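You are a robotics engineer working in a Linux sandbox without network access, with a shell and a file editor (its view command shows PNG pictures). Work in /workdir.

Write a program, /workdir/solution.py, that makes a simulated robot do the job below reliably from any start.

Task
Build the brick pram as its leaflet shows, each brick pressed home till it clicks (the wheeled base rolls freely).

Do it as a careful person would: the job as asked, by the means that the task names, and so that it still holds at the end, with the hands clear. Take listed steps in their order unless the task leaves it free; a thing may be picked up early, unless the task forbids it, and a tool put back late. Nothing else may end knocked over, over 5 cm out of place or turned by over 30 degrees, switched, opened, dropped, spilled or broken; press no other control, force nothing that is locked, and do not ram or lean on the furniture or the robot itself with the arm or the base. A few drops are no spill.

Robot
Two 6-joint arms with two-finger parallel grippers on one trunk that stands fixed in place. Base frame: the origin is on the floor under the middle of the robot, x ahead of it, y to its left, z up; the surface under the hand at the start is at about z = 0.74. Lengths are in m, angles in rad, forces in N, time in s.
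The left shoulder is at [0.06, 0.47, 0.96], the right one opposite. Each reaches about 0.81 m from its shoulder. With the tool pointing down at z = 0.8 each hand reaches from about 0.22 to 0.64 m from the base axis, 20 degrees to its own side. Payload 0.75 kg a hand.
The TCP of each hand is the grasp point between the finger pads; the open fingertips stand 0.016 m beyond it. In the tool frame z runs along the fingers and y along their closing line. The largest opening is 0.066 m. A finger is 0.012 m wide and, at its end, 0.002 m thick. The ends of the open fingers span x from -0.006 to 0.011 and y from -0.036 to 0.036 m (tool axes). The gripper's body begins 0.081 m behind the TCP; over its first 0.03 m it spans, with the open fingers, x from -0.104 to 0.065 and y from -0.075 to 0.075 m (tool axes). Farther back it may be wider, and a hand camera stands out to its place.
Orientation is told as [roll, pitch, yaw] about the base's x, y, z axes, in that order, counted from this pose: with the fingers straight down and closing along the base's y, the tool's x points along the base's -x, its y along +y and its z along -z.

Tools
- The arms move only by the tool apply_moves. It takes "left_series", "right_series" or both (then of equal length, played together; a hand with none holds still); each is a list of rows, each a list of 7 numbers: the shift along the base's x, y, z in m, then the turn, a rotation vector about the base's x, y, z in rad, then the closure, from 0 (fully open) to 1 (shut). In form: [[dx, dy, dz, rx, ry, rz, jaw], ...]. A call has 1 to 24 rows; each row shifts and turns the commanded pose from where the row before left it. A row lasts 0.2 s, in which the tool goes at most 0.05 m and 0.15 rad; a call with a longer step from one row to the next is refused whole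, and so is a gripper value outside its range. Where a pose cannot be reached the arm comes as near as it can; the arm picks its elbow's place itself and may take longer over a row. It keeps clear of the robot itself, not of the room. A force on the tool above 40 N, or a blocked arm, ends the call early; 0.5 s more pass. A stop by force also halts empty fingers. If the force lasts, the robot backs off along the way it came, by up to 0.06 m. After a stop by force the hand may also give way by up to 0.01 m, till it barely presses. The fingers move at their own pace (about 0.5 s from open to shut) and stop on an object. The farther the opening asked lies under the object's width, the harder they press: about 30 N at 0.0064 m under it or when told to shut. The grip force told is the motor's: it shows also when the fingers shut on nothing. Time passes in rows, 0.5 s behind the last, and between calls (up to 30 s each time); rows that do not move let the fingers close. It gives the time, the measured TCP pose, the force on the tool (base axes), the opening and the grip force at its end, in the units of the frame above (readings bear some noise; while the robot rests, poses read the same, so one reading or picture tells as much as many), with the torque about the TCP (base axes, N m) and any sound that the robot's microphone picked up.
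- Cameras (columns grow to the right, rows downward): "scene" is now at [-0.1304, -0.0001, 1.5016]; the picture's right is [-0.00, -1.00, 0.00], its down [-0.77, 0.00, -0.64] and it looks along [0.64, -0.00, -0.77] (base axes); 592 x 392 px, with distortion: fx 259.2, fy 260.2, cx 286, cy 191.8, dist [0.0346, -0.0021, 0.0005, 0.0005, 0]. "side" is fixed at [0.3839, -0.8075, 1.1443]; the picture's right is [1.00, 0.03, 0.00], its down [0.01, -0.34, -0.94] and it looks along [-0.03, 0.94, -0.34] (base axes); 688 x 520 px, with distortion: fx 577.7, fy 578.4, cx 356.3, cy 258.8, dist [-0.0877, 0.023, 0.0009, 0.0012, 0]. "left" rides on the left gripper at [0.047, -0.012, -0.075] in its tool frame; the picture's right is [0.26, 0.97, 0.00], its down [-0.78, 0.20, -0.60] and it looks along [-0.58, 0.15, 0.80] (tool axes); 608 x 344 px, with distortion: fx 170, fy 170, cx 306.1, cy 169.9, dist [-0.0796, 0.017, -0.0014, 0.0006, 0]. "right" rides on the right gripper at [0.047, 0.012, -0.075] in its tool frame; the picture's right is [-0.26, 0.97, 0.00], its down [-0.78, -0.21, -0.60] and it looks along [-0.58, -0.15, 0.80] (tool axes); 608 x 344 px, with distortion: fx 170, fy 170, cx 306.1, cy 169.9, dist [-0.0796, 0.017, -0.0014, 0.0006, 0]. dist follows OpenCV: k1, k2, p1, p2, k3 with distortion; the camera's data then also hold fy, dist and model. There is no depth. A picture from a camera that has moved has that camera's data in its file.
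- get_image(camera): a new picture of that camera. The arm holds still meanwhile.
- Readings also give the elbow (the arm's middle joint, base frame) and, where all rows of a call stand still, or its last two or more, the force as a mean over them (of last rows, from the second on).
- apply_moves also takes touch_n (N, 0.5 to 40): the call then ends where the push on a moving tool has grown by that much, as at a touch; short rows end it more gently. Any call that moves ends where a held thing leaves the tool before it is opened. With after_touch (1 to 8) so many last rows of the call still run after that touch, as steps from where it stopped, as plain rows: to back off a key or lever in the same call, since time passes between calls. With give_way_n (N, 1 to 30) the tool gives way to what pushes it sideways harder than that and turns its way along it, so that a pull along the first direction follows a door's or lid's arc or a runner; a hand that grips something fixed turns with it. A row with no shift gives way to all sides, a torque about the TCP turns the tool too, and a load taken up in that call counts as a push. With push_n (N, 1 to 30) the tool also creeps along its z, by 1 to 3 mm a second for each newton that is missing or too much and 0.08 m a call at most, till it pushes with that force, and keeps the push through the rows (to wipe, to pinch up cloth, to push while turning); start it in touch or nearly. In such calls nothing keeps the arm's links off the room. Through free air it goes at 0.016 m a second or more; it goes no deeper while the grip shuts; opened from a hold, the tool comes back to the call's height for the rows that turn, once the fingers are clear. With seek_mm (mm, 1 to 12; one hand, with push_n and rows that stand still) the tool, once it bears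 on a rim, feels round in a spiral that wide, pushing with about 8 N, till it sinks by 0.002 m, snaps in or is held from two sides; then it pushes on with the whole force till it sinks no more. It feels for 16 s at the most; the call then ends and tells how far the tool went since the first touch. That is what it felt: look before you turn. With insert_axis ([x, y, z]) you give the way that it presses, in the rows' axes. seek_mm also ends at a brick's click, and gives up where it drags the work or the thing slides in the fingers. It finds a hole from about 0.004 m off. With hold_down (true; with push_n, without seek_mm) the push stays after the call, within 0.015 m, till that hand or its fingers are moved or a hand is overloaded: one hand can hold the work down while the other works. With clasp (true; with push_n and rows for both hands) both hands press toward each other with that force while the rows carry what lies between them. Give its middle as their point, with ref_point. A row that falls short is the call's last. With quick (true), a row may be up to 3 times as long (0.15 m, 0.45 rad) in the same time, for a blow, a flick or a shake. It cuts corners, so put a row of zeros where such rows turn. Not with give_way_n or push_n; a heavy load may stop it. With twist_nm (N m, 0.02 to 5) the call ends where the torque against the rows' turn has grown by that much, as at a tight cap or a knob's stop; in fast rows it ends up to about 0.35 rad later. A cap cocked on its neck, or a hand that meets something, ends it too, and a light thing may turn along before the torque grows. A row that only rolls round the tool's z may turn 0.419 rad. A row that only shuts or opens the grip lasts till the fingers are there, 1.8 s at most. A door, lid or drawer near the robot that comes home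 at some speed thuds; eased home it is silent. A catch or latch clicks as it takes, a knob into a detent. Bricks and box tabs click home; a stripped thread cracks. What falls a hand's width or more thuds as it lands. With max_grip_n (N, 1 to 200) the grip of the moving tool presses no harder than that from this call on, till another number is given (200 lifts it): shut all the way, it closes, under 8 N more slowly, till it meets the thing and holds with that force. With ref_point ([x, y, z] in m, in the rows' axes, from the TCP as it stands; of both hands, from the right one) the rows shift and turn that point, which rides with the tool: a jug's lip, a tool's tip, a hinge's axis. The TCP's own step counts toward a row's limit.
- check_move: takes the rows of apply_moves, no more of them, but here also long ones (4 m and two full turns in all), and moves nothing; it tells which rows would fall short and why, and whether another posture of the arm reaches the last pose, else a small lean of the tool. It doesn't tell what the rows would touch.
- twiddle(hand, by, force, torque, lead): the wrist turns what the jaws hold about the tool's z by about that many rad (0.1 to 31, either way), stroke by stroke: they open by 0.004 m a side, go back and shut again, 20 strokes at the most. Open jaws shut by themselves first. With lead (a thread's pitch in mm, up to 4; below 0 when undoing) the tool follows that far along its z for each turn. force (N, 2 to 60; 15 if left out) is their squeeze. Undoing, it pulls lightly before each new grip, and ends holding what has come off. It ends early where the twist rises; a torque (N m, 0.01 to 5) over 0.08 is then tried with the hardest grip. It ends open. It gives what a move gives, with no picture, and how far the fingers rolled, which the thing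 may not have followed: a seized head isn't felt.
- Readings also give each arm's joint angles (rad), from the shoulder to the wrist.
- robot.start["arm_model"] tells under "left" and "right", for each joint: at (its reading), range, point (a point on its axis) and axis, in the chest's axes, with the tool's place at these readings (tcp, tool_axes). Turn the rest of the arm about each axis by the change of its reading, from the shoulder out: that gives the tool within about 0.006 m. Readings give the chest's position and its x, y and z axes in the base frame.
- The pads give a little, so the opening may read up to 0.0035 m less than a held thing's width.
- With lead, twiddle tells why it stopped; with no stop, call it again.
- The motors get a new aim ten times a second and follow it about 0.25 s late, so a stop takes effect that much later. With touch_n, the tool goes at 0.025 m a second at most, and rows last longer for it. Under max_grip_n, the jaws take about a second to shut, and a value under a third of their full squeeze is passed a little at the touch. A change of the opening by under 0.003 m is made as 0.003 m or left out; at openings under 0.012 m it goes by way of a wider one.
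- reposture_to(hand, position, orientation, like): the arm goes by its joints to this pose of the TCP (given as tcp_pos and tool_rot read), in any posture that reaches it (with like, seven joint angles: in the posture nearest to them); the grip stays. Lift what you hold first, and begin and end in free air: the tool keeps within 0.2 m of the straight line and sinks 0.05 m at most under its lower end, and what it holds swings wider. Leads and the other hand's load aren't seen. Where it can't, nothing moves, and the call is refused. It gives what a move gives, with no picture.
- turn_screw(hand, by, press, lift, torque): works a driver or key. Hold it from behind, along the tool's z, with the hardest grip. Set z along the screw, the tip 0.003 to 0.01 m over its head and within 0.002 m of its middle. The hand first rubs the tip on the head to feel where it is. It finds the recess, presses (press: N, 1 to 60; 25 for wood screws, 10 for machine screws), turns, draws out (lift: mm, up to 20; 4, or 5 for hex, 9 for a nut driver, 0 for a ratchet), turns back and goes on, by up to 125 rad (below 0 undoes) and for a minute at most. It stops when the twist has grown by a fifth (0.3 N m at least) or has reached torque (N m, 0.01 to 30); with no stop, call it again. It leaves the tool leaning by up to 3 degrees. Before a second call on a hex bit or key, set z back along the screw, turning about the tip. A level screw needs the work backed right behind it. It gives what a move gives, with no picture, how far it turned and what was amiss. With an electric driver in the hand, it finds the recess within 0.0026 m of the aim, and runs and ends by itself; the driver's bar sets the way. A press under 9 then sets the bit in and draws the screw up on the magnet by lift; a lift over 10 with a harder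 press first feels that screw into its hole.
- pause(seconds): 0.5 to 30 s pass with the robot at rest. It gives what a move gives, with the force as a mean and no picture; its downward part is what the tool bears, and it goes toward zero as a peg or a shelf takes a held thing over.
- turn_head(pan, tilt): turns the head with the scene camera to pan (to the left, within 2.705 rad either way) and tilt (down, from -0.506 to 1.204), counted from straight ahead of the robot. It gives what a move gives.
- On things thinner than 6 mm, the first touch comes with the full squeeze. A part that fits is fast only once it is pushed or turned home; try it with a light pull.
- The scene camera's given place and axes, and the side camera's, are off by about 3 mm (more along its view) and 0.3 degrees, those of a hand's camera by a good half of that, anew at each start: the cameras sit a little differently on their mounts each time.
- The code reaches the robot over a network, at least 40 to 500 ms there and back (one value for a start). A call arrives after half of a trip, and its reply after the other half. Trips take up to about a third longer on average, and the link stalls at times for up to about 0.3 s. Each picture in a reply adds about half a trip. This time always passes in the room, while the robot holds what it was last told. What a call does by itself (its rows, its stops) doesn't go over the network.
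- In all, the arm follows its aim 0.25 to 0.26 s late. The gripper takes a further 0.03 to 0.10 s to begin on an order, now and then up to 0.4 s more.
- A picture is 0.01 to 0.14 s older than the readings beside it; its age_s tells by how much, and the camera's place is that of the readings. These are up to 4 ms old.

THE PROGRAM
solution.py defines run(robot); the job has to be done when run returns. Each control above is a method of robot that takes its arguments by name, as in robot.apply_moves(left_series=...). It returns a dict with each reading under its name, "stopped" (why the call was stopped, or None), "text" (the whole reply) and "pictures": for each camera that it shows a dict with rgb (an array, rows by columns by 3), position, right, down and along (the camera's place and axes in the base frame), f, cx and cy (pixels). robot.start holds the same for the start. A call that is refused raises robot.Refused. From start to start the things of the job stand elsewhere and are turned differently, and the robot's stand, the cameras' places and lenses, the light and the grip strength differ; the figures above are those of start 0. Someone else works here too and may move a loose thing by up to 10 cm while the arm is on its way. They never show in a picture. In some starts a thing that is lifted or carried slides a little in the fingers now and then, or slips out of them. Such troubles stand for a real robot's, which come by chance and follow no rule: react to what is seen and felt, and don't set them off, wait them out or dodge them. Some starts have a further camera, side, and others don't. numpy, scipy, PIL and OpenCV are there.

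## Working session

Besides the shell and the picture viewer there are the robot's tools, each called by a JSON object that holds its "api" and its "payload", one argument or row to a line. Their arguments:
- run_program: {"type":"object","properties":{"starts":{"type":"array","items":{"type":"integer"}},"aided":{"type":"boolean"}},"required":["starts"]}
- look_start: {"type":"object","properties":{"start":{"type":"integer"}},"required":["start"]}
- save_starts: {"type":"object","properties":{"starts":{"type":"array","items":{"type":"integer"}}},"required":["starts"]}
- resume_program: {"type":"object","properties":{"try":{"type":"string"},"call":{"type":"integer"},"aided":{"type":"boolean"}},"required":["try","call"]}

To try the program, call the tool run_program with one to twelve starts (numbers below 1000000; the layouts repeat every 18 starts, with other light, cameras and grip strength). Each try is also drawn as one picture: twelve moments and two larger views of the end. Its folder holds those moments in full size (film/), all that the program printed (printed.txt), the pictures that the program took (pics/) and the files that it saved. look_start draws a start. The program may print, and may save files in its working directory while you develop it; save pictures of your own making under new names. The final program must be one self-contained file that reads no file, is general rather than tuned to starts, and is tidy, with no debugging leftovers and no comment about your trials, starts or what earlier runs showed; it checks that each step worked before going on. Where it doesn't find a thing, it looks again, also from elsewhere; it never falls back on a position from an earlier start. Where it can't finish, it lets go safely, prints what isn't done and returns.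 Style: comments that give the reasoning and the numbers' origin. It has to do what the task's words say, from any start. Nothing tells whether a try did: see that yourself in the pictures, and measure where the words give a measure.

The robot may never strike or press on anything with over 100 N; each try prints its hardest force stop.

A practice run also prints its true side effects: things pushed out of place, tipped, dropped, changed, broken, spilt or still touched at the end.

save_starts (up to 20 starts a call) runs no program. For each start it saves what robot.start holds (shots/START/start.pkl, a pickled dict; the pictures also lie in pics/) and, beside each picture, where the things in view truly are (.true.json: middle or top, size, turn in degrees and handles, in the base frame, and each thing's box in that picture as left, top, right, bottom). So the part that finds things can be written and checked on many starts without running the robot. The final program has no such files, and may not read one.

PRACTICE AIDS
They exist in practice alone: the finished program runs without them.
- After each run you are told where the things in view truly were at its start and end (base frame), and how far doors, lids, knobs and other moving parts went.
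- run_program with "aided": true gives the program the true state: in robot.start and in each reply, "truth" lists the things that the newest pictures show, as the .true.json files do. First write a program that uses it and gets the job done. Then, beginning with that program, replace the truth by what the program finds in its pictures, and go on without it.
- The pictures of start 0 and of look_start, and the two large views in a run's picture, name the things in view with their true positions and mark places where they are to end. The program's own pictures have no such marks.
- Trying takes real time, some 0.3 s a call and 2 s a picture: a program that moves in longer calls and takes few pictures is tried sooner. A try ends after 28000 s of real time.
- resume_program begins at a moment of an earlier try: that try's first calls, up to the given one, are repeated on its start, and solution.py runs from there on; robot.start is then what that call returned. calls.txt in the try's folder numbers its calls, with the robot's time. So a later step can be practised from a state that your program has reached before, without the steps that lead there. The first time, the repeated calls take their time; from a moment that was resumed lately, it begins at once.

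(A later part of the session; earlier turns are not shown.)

```bash
cd /workdir && wc -l src/*.py
```

```text
    88 src/a_head.py
   279 src/b_shapes.py
   276 src/c_vision.py
   165 src/d_survey.py
   251 src/e_arm.py
   110 src/f_hand.py
   278 src/g_plan.py
   525 src/h_skills.py
    76 src/i_main.py
  2048 total
```

```bash
cd /workdir && cat src/a_head.py src/b_shapes.py src/e_arm.py
```

```text
"""Builds the brick pram of the leaflet, brick by brick, in the leaflet's order.

For each brick the scene camera surveys the table, an arm and a grip are chosen that suit both
the brick and its place, and the hand camera guides the pick and the setting down.  The arms are
too soft to be trusted to a millimetre, so all fine work goes by the pose of the held brick
against the pram, both measured in one picture.  Then the brick is pressed till it clicks.

Units are m, rad and N.  Poses are 4 x 4 matrices, small changes of pose are 6-vectors (shift,
rotation vector).
"""
import itertools
from collections import namedtuple

import cv2
import numpy as np
from scipy.ndimage import gaussian_filter1d
from scipy.optimize import linear_sum_assignment
from scipy.spatial import ConvexHull, KDTree
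from scipy.spatial.transform import Rotation

MM = 0.001
DEG = np.pi / 180
X, Y, Z = np.eye(3)


class Setback(Exception):
    """A step did not work out; the robot tidies up, looks again and plans anew."""


# ---------------------------------------------------------------------------------------------
# Poses
# ---------------------------------------------------------------------------------------------

def turn(vector):
    return cv2.Rodrigues(np.asarray(vector, float))[0]


def rotvec(R):
    return Rotation.from_matrix(R).as_rotvec()


def pose(R=np.eye(3), p=(0, 0, 0)):
    T = np.eye(4)
    T[:3, :3], T[:3, 3] = R, p
    return T


def inverse(T):
    return pose(T[:3, :3].T, -T[:3, :3].T @ T[:3, 3])


def apply(T, points):
    return points @ T[:3, :3].T + T[:3, 3]


def nudged(T, change):
    """T after a change that is given in its own axes."""
    return T @ pose(turn(change[3:]), change[:3])


def offset(A, B):
    """The change that takes A to B, in A's axes."""
    D = inverse(A) @ B
    return np.r_[D[:3, 3], rotvec(D[:3, :3])]


def moved(T, shift=(0, 0, 0), yaw=0.0):
    """T shifted along the base's axes and turned about the vertical through its origin."""
    return pose(turn(Z * yaw) @ T[:3, :3], T[:3, 3] + shift)


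def levelled(T, up=Z):
    """T tilted so that its direction up is vertical."""
    return pose(turn(np.cross(T[:3, :3] @ up, Z)) @ T[:3, :3], T[:3, 3])


def spread(shift, angle):
    return np.array([shift] * 3 + [angle] * 3)


def unit(v):
    return v / np.linalg.norm(v)


def ramp(value, low, high):
    return np.clip((value - low) / (high - low), 0, 1)


# ---------------------------------------------------------------------------------------------
# The bricks and the leaflet.  All sizes were measured on the set, in close pictures.
# A brick's frame lies in the middle of its underside, x across it and y along it.  The pram's
# frame lies in the middle of the base's deck, x from the hood to the handle.
# ---------------------------------------------------------------------------------------------

PITCH, BRICK, PLATE = 16 * MM, 19.2 * MM, 6.4 * MM
SEAM = 0.26 * MM                        # a brick's side stands this far inside the stud grid
STUD_RADIUS, STUD_BORE, STUD_HEIGHT = 4.69 * MM, 2.56 * MM, 4.13 * MM
ROUND_RADIUS, SLOPE_LIP = 7.62 * MM, 6.2 * MM
DECK_HEIGHT, DECK_THICKNESS = 32 * MM, 9.96 * MM
WHEEL_AT = np.array([32.9, 33.9, -17.9]) * MM       # middle of a wheel's inner face
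WHEEL_RADIUS, WHEEL_WIDTH = 13.7 * MM, 12.2 * MM

Kind = namedtuple("Kind", "name colour across along height form")
BASE = Kind("wheeled base", "dark", 6, 4, DECK_THICKNESS, "base")
WHITE_2X4 = Kind("white 2x4", "white", 2, 4, BRICK, "box")
BLUE_2X4 = Kind("blue 2x4", "blue", 2, 4, BRICK, "box")
PINK_PLATE = Kind("pink 2x2 plate", "pink", 2, 2, PLATE, "box")
WHITE_2X2 = Kind("white 2x2", "white", 2, 2, BRICK, "box")
BLUE_1X4 = Kind("blue 1x4", "blue", 1, 4, BRICK, "box")
RED_2X4 = Kind("red 2x4", "red", 2, 4, BRICK, "box")
RED_SLOPE = Kind("red slope", "red", 2, 4, BRICK, "slope")
YELLOW_ROUND = Kind("yellow round", "yellow", 1, 1, BRICK, "round")
YELLOW_1X4 = Kind("yellow 1x4", "yellow", 1, 4, BRICK, "box")
BLACK_PLATE = Kind("black 1x4 plate", "dark", 1, 4, PLATE, "box")


class Slot:
    """A brick's place on the pram.

    row, column: of its middle, in studs from the hood's right corner; layer: bricks under it.
    closing: the pram's axis along which the fingers close, so that they miss the neighbours.
    berth: the side (x, y) to keep to on the way down, away from those neighbours.
    studs: how many enter it, if not all that could.
    """

    def __init__(self, step, kind, row, column, layer, yaw, closing, berth=(0, 0), studs=None):
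        self.step, self.kind, self.closing, self.berth = step, kind, closing, np.array(berth)
        self.studs = studs or kind.across * kind.along
        self.pose = pose(turn(Z * yaw * DEG),
                         ((row - 2.5) * PITCH, (column - 1.5) * PITCH, layer * BRICK))
        self.extent = np.abs(self.pose[:2, :2]) @ (kind.across, kind.along)     # in studs
        # A brick that is one stud wide between the fingers shows little of how it leans there.
        self.slim = self.extent @ (1 - closing[:2]) < 1.5
        # A push beyond the rear axle tips the pram, unless the studs have entered the brick.
        self.overhangs = self.pose[0, 3] > WHEEL_AT[0]

    def __str__(self):
        return f"{self.kind.name} of step {self.step}"


# The leaflet; its step 1 is the bare base.  Within a step the order is such that no brick goes
# down between two others, and the slots of one line may be filled in either order.  The handle
# stands outside the axle: fingers that close along x keep the pram from tipping under it.
LEAFLET = [
    [Slot(2, WHITE_2X4, 2.5, 1.5, 0, 0, X)],
    [Slot(2, BLUE_2X4, 0.5, 1.5, 0, 0, Y, (-1, 0)), Slot(2, BLUE_2X4, 4.5, 1.5, 0, 0, Y, (1, 0))],
    [Slot(3, PINK_PLATE, 4.5, 1.5, 1, 0, Y)],
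    [Slot(3, WHITE_2X2, 2.5, 1.5, 1, 0, Y, (-1, 0))],
    [Slot(4, BLUE_1X4, 3.5, 0, 1, 90, X, (0, -1)), Slot(4, BLUE_1X4, 3.5, 3, 1, 90, X, (0, 1))],
    [Slot(5, RED_2X4, 0.5, 1.5, 1, 0, Y, (-1, 0))],
    [Slot(6, RED_2X4, 0.5, 1.5, 2, 0, Y)],
    [Slot(7, RED_SLOPE, 0.5, 1.5, 3, 180, Y)],
    [Slot(8, YELLOW_ROUND, 5, 0, 2, 0, X), Slot(8, YELLOW_ROUND, 5, 3, 2, 0, X)],
    [Slot(9, YELLOW_1X4, 5, 1.5, 3, 0, X, studs=2)],
    [Slot(10, BLACK_PLATE, 5, 1.5, 4, 0, X)],
]

LINE, STUD_RIM, STUD_HOLE, CURVE = range(4)         # sorts of edge


def half_size(kind):
    if kind.form == "round":
        return np.array([ROUND_RADIUS, ROUND_RADIUS, kind.height / 2])
    return np.array([kind.across * PITCH / 2 - SEAM, kind.along * PITCH / 2 - SEAM,
                     kind.height / 2])


class Shape:
    """Bricks as prisms and cylinders: their edges, what they hide and the room they take."""

    def __init__(self, parts=()):
        self.lines = []         # (end, end)
        self.prisms = []        # the planes of each, pointing outward
        self.cylinders = []     # (foot, axis, radius, length, is a stud)
        self.patches = []       # (colour, corners) of each convex piece
        studs = [stud for kind, T in parts for stud in self._add(kind, T)]
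        if studs:
            feet, axes = np.array(studs).transpose(1, 0, 2)
            bare = self.distance(feet + axes * STUD_HEIGHT / 2) > 0
            self.cylinders += [(foot, axis, STUD_RADIUS, STUD_HEIGHT, True)
                               for foot, axis in zip(feet[bare], axes[bare])]

    def _add(self, kind, T):
        """Adds a part's body and gives its studs."""
        a, b, _ = half_size(kind)
        h = kind.height
        if kind.form == "base":
            for side in itertools.product((-1, 1), (-1, 1), (1,)):
                self._add_cylinder(kind.colour, apply(T, WHEEL_AT * side), T[:3, 1] * side[1],
                                   WHEEL_RADIUS, WHEEL_WIDTH)
            T = T @ pose(p=-Z * h)
        if kind.form == "round":
            self._add_cylinder(kind.colour, T[:3, 3], T[:3, 2], a, h)
        else:
            top = [(a, SLOPE_LIP), (0, h)] if kind.form == "slope" else [(a, h)]
            profile = [(-a, 0), (a, 0), *top, (-a, h)]
            near, far = (apply(T, np.array([(x, y, z) for x, z in profile])) for y in (-b, b))
            for i in range(len(profile)):
                self.lines += [(near[i - 1], near[i]), (far[i - 1], far[i]), (near[i], far[i])]
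            corners = np.vstack([near, far])
            self.prisms.append(np.unique(ConvexHull(corners).equations.round(7), axis=0))
            self.patches.append((kind.colour, corners))
        rows = np.arange(1 if kind.form == "slope" else kind.across) - (kind.across - 1) / 2
        columns = np.arange(kind.along) - (kind.along - 1) / 2
        return [(apply(T, np.array([i * PITCH, j * PITCH, h])), T[:3, 2])
                for i in rows for j in columns]

    def _add_cylinder(self, colour, foot, axis, radius, length):
        self.cylinders.append((foot, axis, radius, length, False))
        u = unit(np.cross(axis, X + 2 * Y + 3 * Z))
        angles = np.arange(12)[:, None] * 30 * DEG
        rim = foot + radius * (np.cos(angles) * u + np.sin(angles) * np.cross(axis, u))
        self.patches.append((colour, np.vstack([rim, rim + axis * length])))

    def _cylinder_arrays(self):
        return [np.array([c[i] for c in self.cylinders]) for i in range(4)]

    def corners(self):
        return np.vstack([corners for _, corners in self.patches])

    def distance(self, points):
        """How far each point is outside the shape at least; below 0 inside."""
        gaps = [(points @ planes[:, :3].T + planes[:, 3]).max(1) for planes in self.prisms]
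        if self.cylinders:
            foot, axis, radius, length = self._cylinder_arrays()
            arm = points[:, None] - foot
            along = (arm * axis).sum(2)
            across = np.sqrt(np.maximum((arm * arm).sum(2) - along ** 2, 0))
            gaps.append(np.maximum(across - radius, np.maximum(-along, along - length)).min(1))
        return np.min(gaps, axis=0)

    def hides(self, eye, points, margin=0.0):
        """Which points the shape covers, grown by margin.  It counts as a hair smaller, to spare
        its own edges."""
        hair, start = 0.05 * MM - margin, 0.3 * MM
        ray = eye - points
        ray /= np.linalg.norm(ray, axis=1)[:, None]
        hidden = np.zeros(len(points), bool)
        for planes in self.prisms:
            slope = ray @ planes[:, :3].T + 1e-9
            t = -(points @ planes[:, :3].T + planes[:, 3] + hair) / slope
            enter = np.maximum(np.where(slope < 0, t, -1).max(1), start)
            hidden |= np.where(slope > 0, t, 1).min(1) > enter
        if self.cylinders:
            foot, axis, radius, length = self._cylinder_arrays()
            arm = points[:, None] - foot
            along, slope = (arm * axis).sum(2), ray @ axis.T + 1e-9
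            a = 1 - slope ** 2 + 1e-8
            b = np.einsum("nkj,nj->nk", arm, ray) - along * slope
            c = (arm * arm).sum(2) - along ** 2 - (radius - hair - 0.05 * MM) ** 2
            root = np.sqrt(np.maximum(b * b - a * c, 0))
            ends = np.sort([(hair - along) / slope, (length - hair - along) / slope], axis=0)
            enter = np.maximum(np.maximum((-b - root) / a, ends[0]), start)
            hidden |= (np.minimum((-b + root) / a, ends[1]) > enter).any(1)
        return hidden

    def edges(self, eye, spacing):
        """Points on the edges seen from eye: place, tangent, number of their stretch, sort."""
        pieces = []

        def add(points, tangents, sort, per_stretch):
            n = len(points)
            first = pieces[-1][2][-1] + 1 if pieces else 0
            stretch = first + np.arange(n) * max(1, round(n / per_stretch)) // n
            pieces.append((points, np.broadcast_to(tangents, (n, 3)), stretch, np.full(n, sort)))

        def add_line(a, b, sort):
            n = max(1, int(np.linalg.norm(b - a) / spacing) - 1)
            add(a + (b - a) * np.arange(1, n + 1)[:, None] / (n + 1), unit(b - a), sort, 6)

        def add_ring(middle, u, v, radius, sort, per_stretch):
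            n = max(10, int(2 * np.pi * radius / spacing))
            angles = (np.arange(n)[:, None] + 0.5) * 2 * np.pi / n
            cos, sin = np.cos(angles), np.sin(angles)
            add(middle + radius * (cos * u + sin * v), cos * v - sin * u, sort, per_stretch)

        for a, b in self.lines:
            add_line(a, b, LINE)
        for foot, axis, radius, length, is_stud in self.cylinders:
            sideways = eye - foot - axis * (axis @ (eye - foot))
            u, ratio = unit(sideways), radius / np.linalg.norm(sideways)
            v, top = np.cross(axis, u), foot + axis * length
            if is_stud:
                add_ring(top, u, v, radius, STUD_RIM, 99)
                add_ring(top, u, v, STUD_BORE, STUD_HOLE, 99)
                continue
            add_ring(foot, u, v, radius, CURVE, 4)
            add_ring(top, u, v, radius, CURVE, 4)
            for side in (-1, 1) if ratio < 1 else ():
                flank = radius * (u * ratio + side * v * np.sqrt(1 - ratio ** 2))
                add_line(foot + flank, top + flank, CURVE)
        points, tangents, stretches, sorts = map(np.concatenate, zip(*pieces))
        seen = ~self.hides(eye, points)
        return points[seen], tangents[seen], stretches[seen], sorts[seen]


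SHAPES = {slot.kind: Shape([(slot.kind, np.eye(4))]) for line in LEAFLET for slot in line}


def pram_shape(slots):
    return Shape([(BASE, np.eye(4))] + [(slot.kind, slot.pose) for slot in slots])


def symmetries(kind):
    """The turns about its z after which a brick looks the same (a round one: some of them)."""
    count = {"slope": 1, "round": 12}.get(kind.form, 4 if kind.across == kind.along else 2)
    return [pose(turn(Z * 2 * np.pi * i / count)) for i in range(count)]


def rests(kind):
    """The ways a brick can lie, the upright one first, with its middle over the origin."""
    turns = [0 * X, -90 * Y, 180 * X]
    if kind.form != "round" and kind.along > kind.across:
        turns += [90 * X, -90 * X] if kind.form == "slope" else [90 * X]
    poses = []
    for vector in turns:
        R = turn(vector * DEG)
        on_studs = STUD_HEIGHT if R[2, 2] < -0.5 else 0
        height = np.abs(R[2]) @ half_size(kind) + on_studs
        poses.append(pose(R, Z * height - R[:, 2] * kind.height / 2))
    return poses


# ---------------------------------------------------------------------------------------------
# The gripper, in the tool's frame.  The task gives the body's size; the fingers were measured
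# in the hand cameras' pictures at several openings.
# ---------------------------------------------------------------------------------------------

FULL_OPENING = 66 * MM
TIP = np.array([3.5, 0, 15.7]) * MM     # midway between the fingertips
TIP_HALF_WIDTH, TIP_THICKNESS = 4.8 * MM, 2.2 * MM
TOOL_DOWN = np.diag([-1.0, 1.0, -1.0])  # the tool's axes at roll = pitch = yaw = 0


def finger_section(opening, side, height):
    """The corners of a finger, which is a wedge, at a height over its tip: the camera's side
    inside and outside, then the far side inside and outside."""
    inner, outer = opening / 2 + 0.1 * height, opening / 2 + TIP_THICKNESS + 0.42 * height
    near, far = TIP[0] + TIP_HALF_WIDTH + 0.2 * height, TIP[0] - TIP_HALF_WIDTH - 0.36 * height
    return np.array([(x, side * y, TIP[2] - height) for x in (near, far) for y in (inner, outer)])


def finger_knuckle(opening, side):
    """The corners of the bulge at the finger's root, next to the camera."""
    return np.array([(x * MM, side * (opening / 2 + y * MM), z * MM) for y in (3.5, 27)
                     for x, z in ((19, -40), (28, -44), (33, -52), (33, -64), (-28, -58))])


def finger_outline(opening):
    """The three edges of each fingertip that stand out against the table."""
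    shape = Shape()
    for side in (-1, 1):
        tip, up = finger_section(opening, side, 0), finger_section(opening, side, 27 * MM)
        shape.lines += [(tip[0], tip[2]), (tip[1], up[1]), (tip[2], up[2])]
    return shape


def gripper_points(opening):
    points = []
    for side, height in itertools.product((-1, 1), (0, 3, 6, 10, 15, 21, 28, 36, 46, 58, 72)):
        corners = finger_section(opening, side, height * MM)
        points += [corners[:2] + t * (corners[2:] - corners[:2]) for t in (0, 0.25, 0.5, 0.75, 1)]
    for xs, z in (((-45, -20, 0, 20, 45, 65), -81), ((-104, -85, -65), -109)):
        points.append(np.array([(x, y, z) for x in xs for y in range(-75, 76, 25)]) * MM)
    return np.vstack(points)


# ---------------------------------------------------------------------------------------------
# The arms.  Each joint is a spring with friction: it stays put while its aim is within a band
# round it, and trails the aim by the band's edge when it moves.  So the program thinks in joint
# angles, adds the edge for each joint's direction, and moves as few joints as it can.  Even so
# each move ends half a millimetre off, by chance, and fine steps have to be repeated.
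# ---------------------------------------------------------------------------------------------

JOINTS = [0, 1, 3, 4, 5, 6]     # the readings list a third joint, which these arms don't have
WAIST, SHOULDER, ELBOW = range(3)       # the shoulder's angle rises as the hand goes down
# Measured on the arms, for waist, shoulder, elbow, forearm, wrist and roll: aim less angle while
# the angle rises and while it falls, what each metre of reach adds to that at the shoulder, the
# scatter of a small step, and the stiffness in N m / rad.
TRAIL = np.array([[3.1, 10, 0.5, 3.1, 4.8, 4.0], [-3.0, -14, -14.3, -3.0, -4.3, -3.1]]) * 1e-3
SAG = np.outer([-27.9, -65.5], np.eye(6)[SHOULDER]) * 1e-3
SCATTER = np.array([1, 2.2, 3, 2, 2.3, 2.2]) * 1e-3
STIFFNESS = np.array([250, 255, 250, 110, 110, 110])
WRIST_TO_TCP = 0.2
JOINT_SETS = np.array(list(itertools.product((False, True), repeat=6))[1:])


class Kinematics:
    def __init__(self, start, side):
        model, chest = start["arm_model"][side], np.array(start["chest position"])
        self.zero, self.limits, self.points, axes = (
            np.array(model[key])[JOINTS] for key in ("at", "range", "point", "axis"))
        self.points += chest
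        self.axes = axes / np.linalg.norm(axes, axis=1)[:, None]
        u, _, v = np.linalg.svd(np.array(model["tool_axes"]).T)
        self.tool = pose(u @ v, model["tcp"] + chest)

    def forward(self, angles):
        """The tool's pose and its Jacobian."""
        T, axes, points = np.eye(4), [], []
        for axis, point, angle in zip(self.axes, self.points, angles - self.zero):
            axes.append(T[:3, :3] @ axis)
            points.append(apply(T, point))
            R = turn(axis * angle)
            T = T @ pose(R, point - R @ point)
        T = T @ self.tool
        return T, np.vstack([np.cross(axes, T[:3, 3] - points).T, np.transpose(axes)])

    def wrist(self, T):
        """From the shoulder to the wrist, with the tool at T."""
        return T[:3, 3] - WRIST_TO_TCP * T[:3, 2] - self.points[SHOULDER]

    def solve(self, T, near=None):
        """The joint angles for the tool at T, or None."""
        if near is None:
            (x, y, _), (x0, y0, _) = self.wrist(T), self.wrist(self.tool)
            waist = self.zero[0] + self.axes[0, 2] * (np.arctan2(y, x) - np.arctan2(y0, x0))
            near = np.array([waist, 0.2, 1.3, 0, 1.3, 0])   # elbow up, hand down
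            here, jacobian = self.forward(near)
            near[5] = rotvec(T[:3, :3] @ here[:3, :3].T) @ jacobian[3:, 5]
        angles = near.copy()
        for _ in range(40):
            here, jacobian = self.forward(angles)
            miss = np.r_[T[:3, 3] - here[:3, 3], rotvec(T[:3, :3] @ here[:3, :3].T)]
            if np.abs(miss).max() < 1e-6:
                angles[5] = (angles[5] + np.pi) % (2 * np.pi) - np.pi
                inside = (angles > self.limits[:, 0] + 0.06) & (angles < self.limits[:, 1] - 0.06)
                return angles if inside.all() else None
            step = np.linalg.solve(jacobian.T @ jacobian + 1e-6 * np.eye(6), jacobian.T @ miss)
            angles += step * min(1, 0.3 / np.abs(step).max())
        return None


class Arm:
    """An arm's motion.  Its poses are the survey's: the readings, corrected by lean and bias."""

    def __init__(self, robot, side):
        self.robot, self.side = robot, side
        self.kinematics = Kinematics(robot.start, side)
        self.lean, self.bias = np.eye(3), np.zeros(3)
        self.learnt = np.zeros((2, 6))      # what the bands' edges have turned out to differ by
        self.closure, self.parked = 0.0, False
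        self.clicks = self.pops = 0         # bricks heard going home and coming loose
        self._take(robot.start)
        self.aim = self.angles.copy()

    def _take(self, reply):
        """The TCP's place is told finely and the angles coarsely, so both are merged."""
        def reading(name):
            return np.array(reply[f"{self.side}_{name}"])

        angles = reading("joint angles")[JOINTS]
        T, jacobian = self.kinematics.forward(angles)
        R = Rotation.from_euler("xyz", reading("tool_rot")).as_matrix() @ TOOL_DOWN
        miss = np.r_[reading("tcp_pos") - T[:3, 3], rotvec(R @ T[:3, :3].T)]
        weighted = jacobian.T * spread(15, 1) ** 2
        self.angles = angles + np.linalg.solve(weighted @ jacobian + np.eye(6), weighted @ miss)
        self.read_pose, self.jacobian = self.kinematics.forward(self.angles)
        self.width, self.force = float(reading("width")), np.linalg.norm(reading("ft_force"))

    def call(self, name, **arguments):
        try:
            reply = getattr(self.robot, name)(**arguments)
        except self.robot.Refused as refusal:
            raise Setback(f"the robot refused: {refusal}") from None
        self.clicks += "click" in str(reply.get("heard"))
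        self.pops += "pop" in str(reply.get("heard"))
        return reply

    @property
    def tool(self):
        return pose(self.lean @ self.read_pose[:3, :3], self.read_pose[:3, 3] + self.bias)

    def as_read(self, T):
        return pose(self.lean.T @ T[:3, :3], T[:3, 3] - self.bias)

    def stretch(self, T):
        return np.linalg.norm(self.kinematics.wrist(self.as_read(T)))

    def solve(self, T, near=None):
        angles = self.kinematics.solve(self.as_read(T), near)
        if angles is None:
            raise Setback(f"the {self.side} arm does not reach there")
        return angles

    def band(self, angles):
        """The bands' edges.  The reach is that of the gripper's middle, 0.1 m behind the TCP."""
        T, jacobian = self.kinematics.forward(angles)
        motion = jacobian[:3, SHOULDER] - 0.1 * np.cross(jacobian[3:, SHOULDER], T[:3, 2])
        return TRAIL - SAG * motion[2]

    def send(self, aims, pace=0.04, rest=0):
        """Takes the commanded pose through the joint aims, by pace a row at most.  Gives why the
        robot stopped it, or None."""
        rows, T = [], self.kinematics.forward(self.aim)[0]
        for aim in aims:
            goal = self.kinematics.forward(aim)[0]
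            shift, rotation = goal[:3, 3] - T[:3, 3], rotvec(goal[:3, :3] @ T[:3, :3].T)
            count = int(max(np.linalg.norm(shift) / pace, np.linalg.norm(rotation) / 0.14)) + 1
            rows += [[*(shift / count).tolist(), *(rotation / count).tolist(), self.closure]] * count
            T = goal
        rows += [[0] * 6 + [self.closure]] * rest
        self.aim, self.parked = aims[-1].copy(), False
        for first in range(0, len(rows), 24):
            reply = self.call("apply_moves", **{f"{self.side}_series": rows[first:first + 24]})
            self._take(reply)
            if reply["stopped"]:
                self.aim = self.angles.copy()   # a stop puts the command where the tool is
                return reply["stopped"]
        return None

    def move(self, aims, pace):
        stopped = self.send(aims, pace)
        if stopped:
            raise Setback(f"the {self.side} arm was stopped: {stopped}")

    def follow(self, path, pace=0.04):
        """Takes the joints through the angles of the path.  One that need not move gets its aim
        in the middle of its band, where it does not creep."""
        aims, angles = [], self.angles
        for goal in path:
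            edges = self.band(goal) + self.learnt
            aims.append(goal + np.select([goal > angles, goal < angles], edges, edges.mean(0)))
            angles = goal
        self.move(aims, pace)

    def step(self, change):
        """A small step of the joints.  A share of what it falls short by goes into the bands'
        edges, as the friction differs from start to start."""
        goal = self.angles + change
        self.follow([goal], pace=0.012)
        edge = (change < 0).astype(int), np.arange(6)
        self.learnt[edge] += 0.2 * np.clip(goal - self.angles, -0.006, 0.006) * (change != 0)
        self.learnt = np.clip(self.learnt, -0.008, 0.008)

    def urge(self, joint, amount):
        """Moves one joint's aim on, slowly, whether or not the joint can follow."""
        self.move([self.aim + amount * np.eye(6)[joint]], pace=0.001)

    def travel(self, *goals, pace=0.04):
        """Goes straight from goal to goal.  The hand turns on the way as the joints would turn
        it, so the roll never runs into its stop."""
        path, angles = [], self.angles
        for goal in goals:
            end = self.solve(goal)
            here, there = (self.kinematics.forward(a)[0][:3, 3] for a in (angles, end))
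            count = int(max(np.linalg.norm(there - here) / 0.04,
                            np.abs(end - angles).max() / 0.25)) + 1
            for t in np.arange(1, count) / count:
                between = angles + t * (end - angles)
                T = pose(self.kinematics.forward(between)[0][:3, :3], here + t * (there - here))
                straight = self.kinematics.solve(T, between)
                path.append(between if straight is None else straight)
            path.append(end)
            angles = end
        self.follow(path, pace)

    def rise(self, height):
        """Goes straight up, or as nearly so as the arm's length allows."""
        inward = -unit(self.kinematics.wrist(self.read_pose) * (1, 1, 0))
        for share in (0, 0.1, 0.3, 0.6):
            goal = moved(self.tool, (Z + share * inward) * height)
            if self.stretch(goal) < 0.597:
                break
        self.travel(goal, pace=0.02)

    def open_to(self, opening):
        self.closure = float(np.clip(1 - opening / FULL_OPENING, 0, 1))
        self.send([self.aim], rest=3)

    def edges(self):
        return self.band(self.angles) + self.learnt

    def load(self):
        """How hard the tool presses down, by the shoulder's spring."""
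        strain = (self.aim - self.angles - self.edges()[0])[SHOULDER]
        return STIFFNESS[SHOULDER] * strain / -self.jacobian[2, SHOULDER]

    def bear(self, force, steps):
        """Urges the shoulder down till the tool bears on something with about that force."""
        for _ in range(steps):
            if self.load() < force:
                self.urge(SHOULDER, 0.003)

    def slack_aim(self, shoulder_edge=None):
        """The aim that leaves the joints at ease, with the shoulder's at an edge of its band if
        it is about to move."""
        aim = self.angles + self.edges().mean(0)
        if shoulder_edge is not None:
            aim[SHOULDER] = (self.angles + self.edges()[shoulder_edge])[SHOULDER]
        return aim

    def push(self, start, force, pace=0.003):
        """Presses down along the line through the read pose start.  Each joint's aim is moved by
        just what the force bends it, so that the tool does not wander sideways."""
        miss = np.r_[(start[:3, 3] - self.read_pose[:3, 3]) * (1, 1, 0),
                     rotvec(start[:3, :3] @ self.read_pose[:3, :3].T)]
        aim = self.slack_aim(0) + np.linalg.solve(self.jacobian, miss) \
            - self.jacobian[2] * force / STIFFNESS
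        return self.send([aim], pace, rest=3)       # a click is heard only during a call

    def ease(self):
        """Stops pressing, without moving or pulling."""
        self.send([self.slack_aim()], pace=0.012)

    def park(self):
        """Straight ahead of its shoulder and high up, the arm hides nothing from the scene
        camera.  reposture_to also sets the command outright, so small errors don't add up."""
        goal = pose(TOOL_DOWN, self.kinematics.points[SHOULDER] + (0.3, 0, 0.1))
        angles = self.kinematics.solve(goal)
        if self.tool[2, 3] < CLEAR_Z:
            self.rise(CLEAR_Z - self.tool[2, 3])
        self.travel(pose(self.lean @ goal[:3, :3], goal[:3, 3] + self.bias))
        self._take(self.call("reposture_to", hand=self.side, position=goal[:3, 3].tolist(),
                             orientation=[0, 0, 0], like=np.insert(angles, 2, 0).tolist()))
        self.aim, self.parked = angles, True
```

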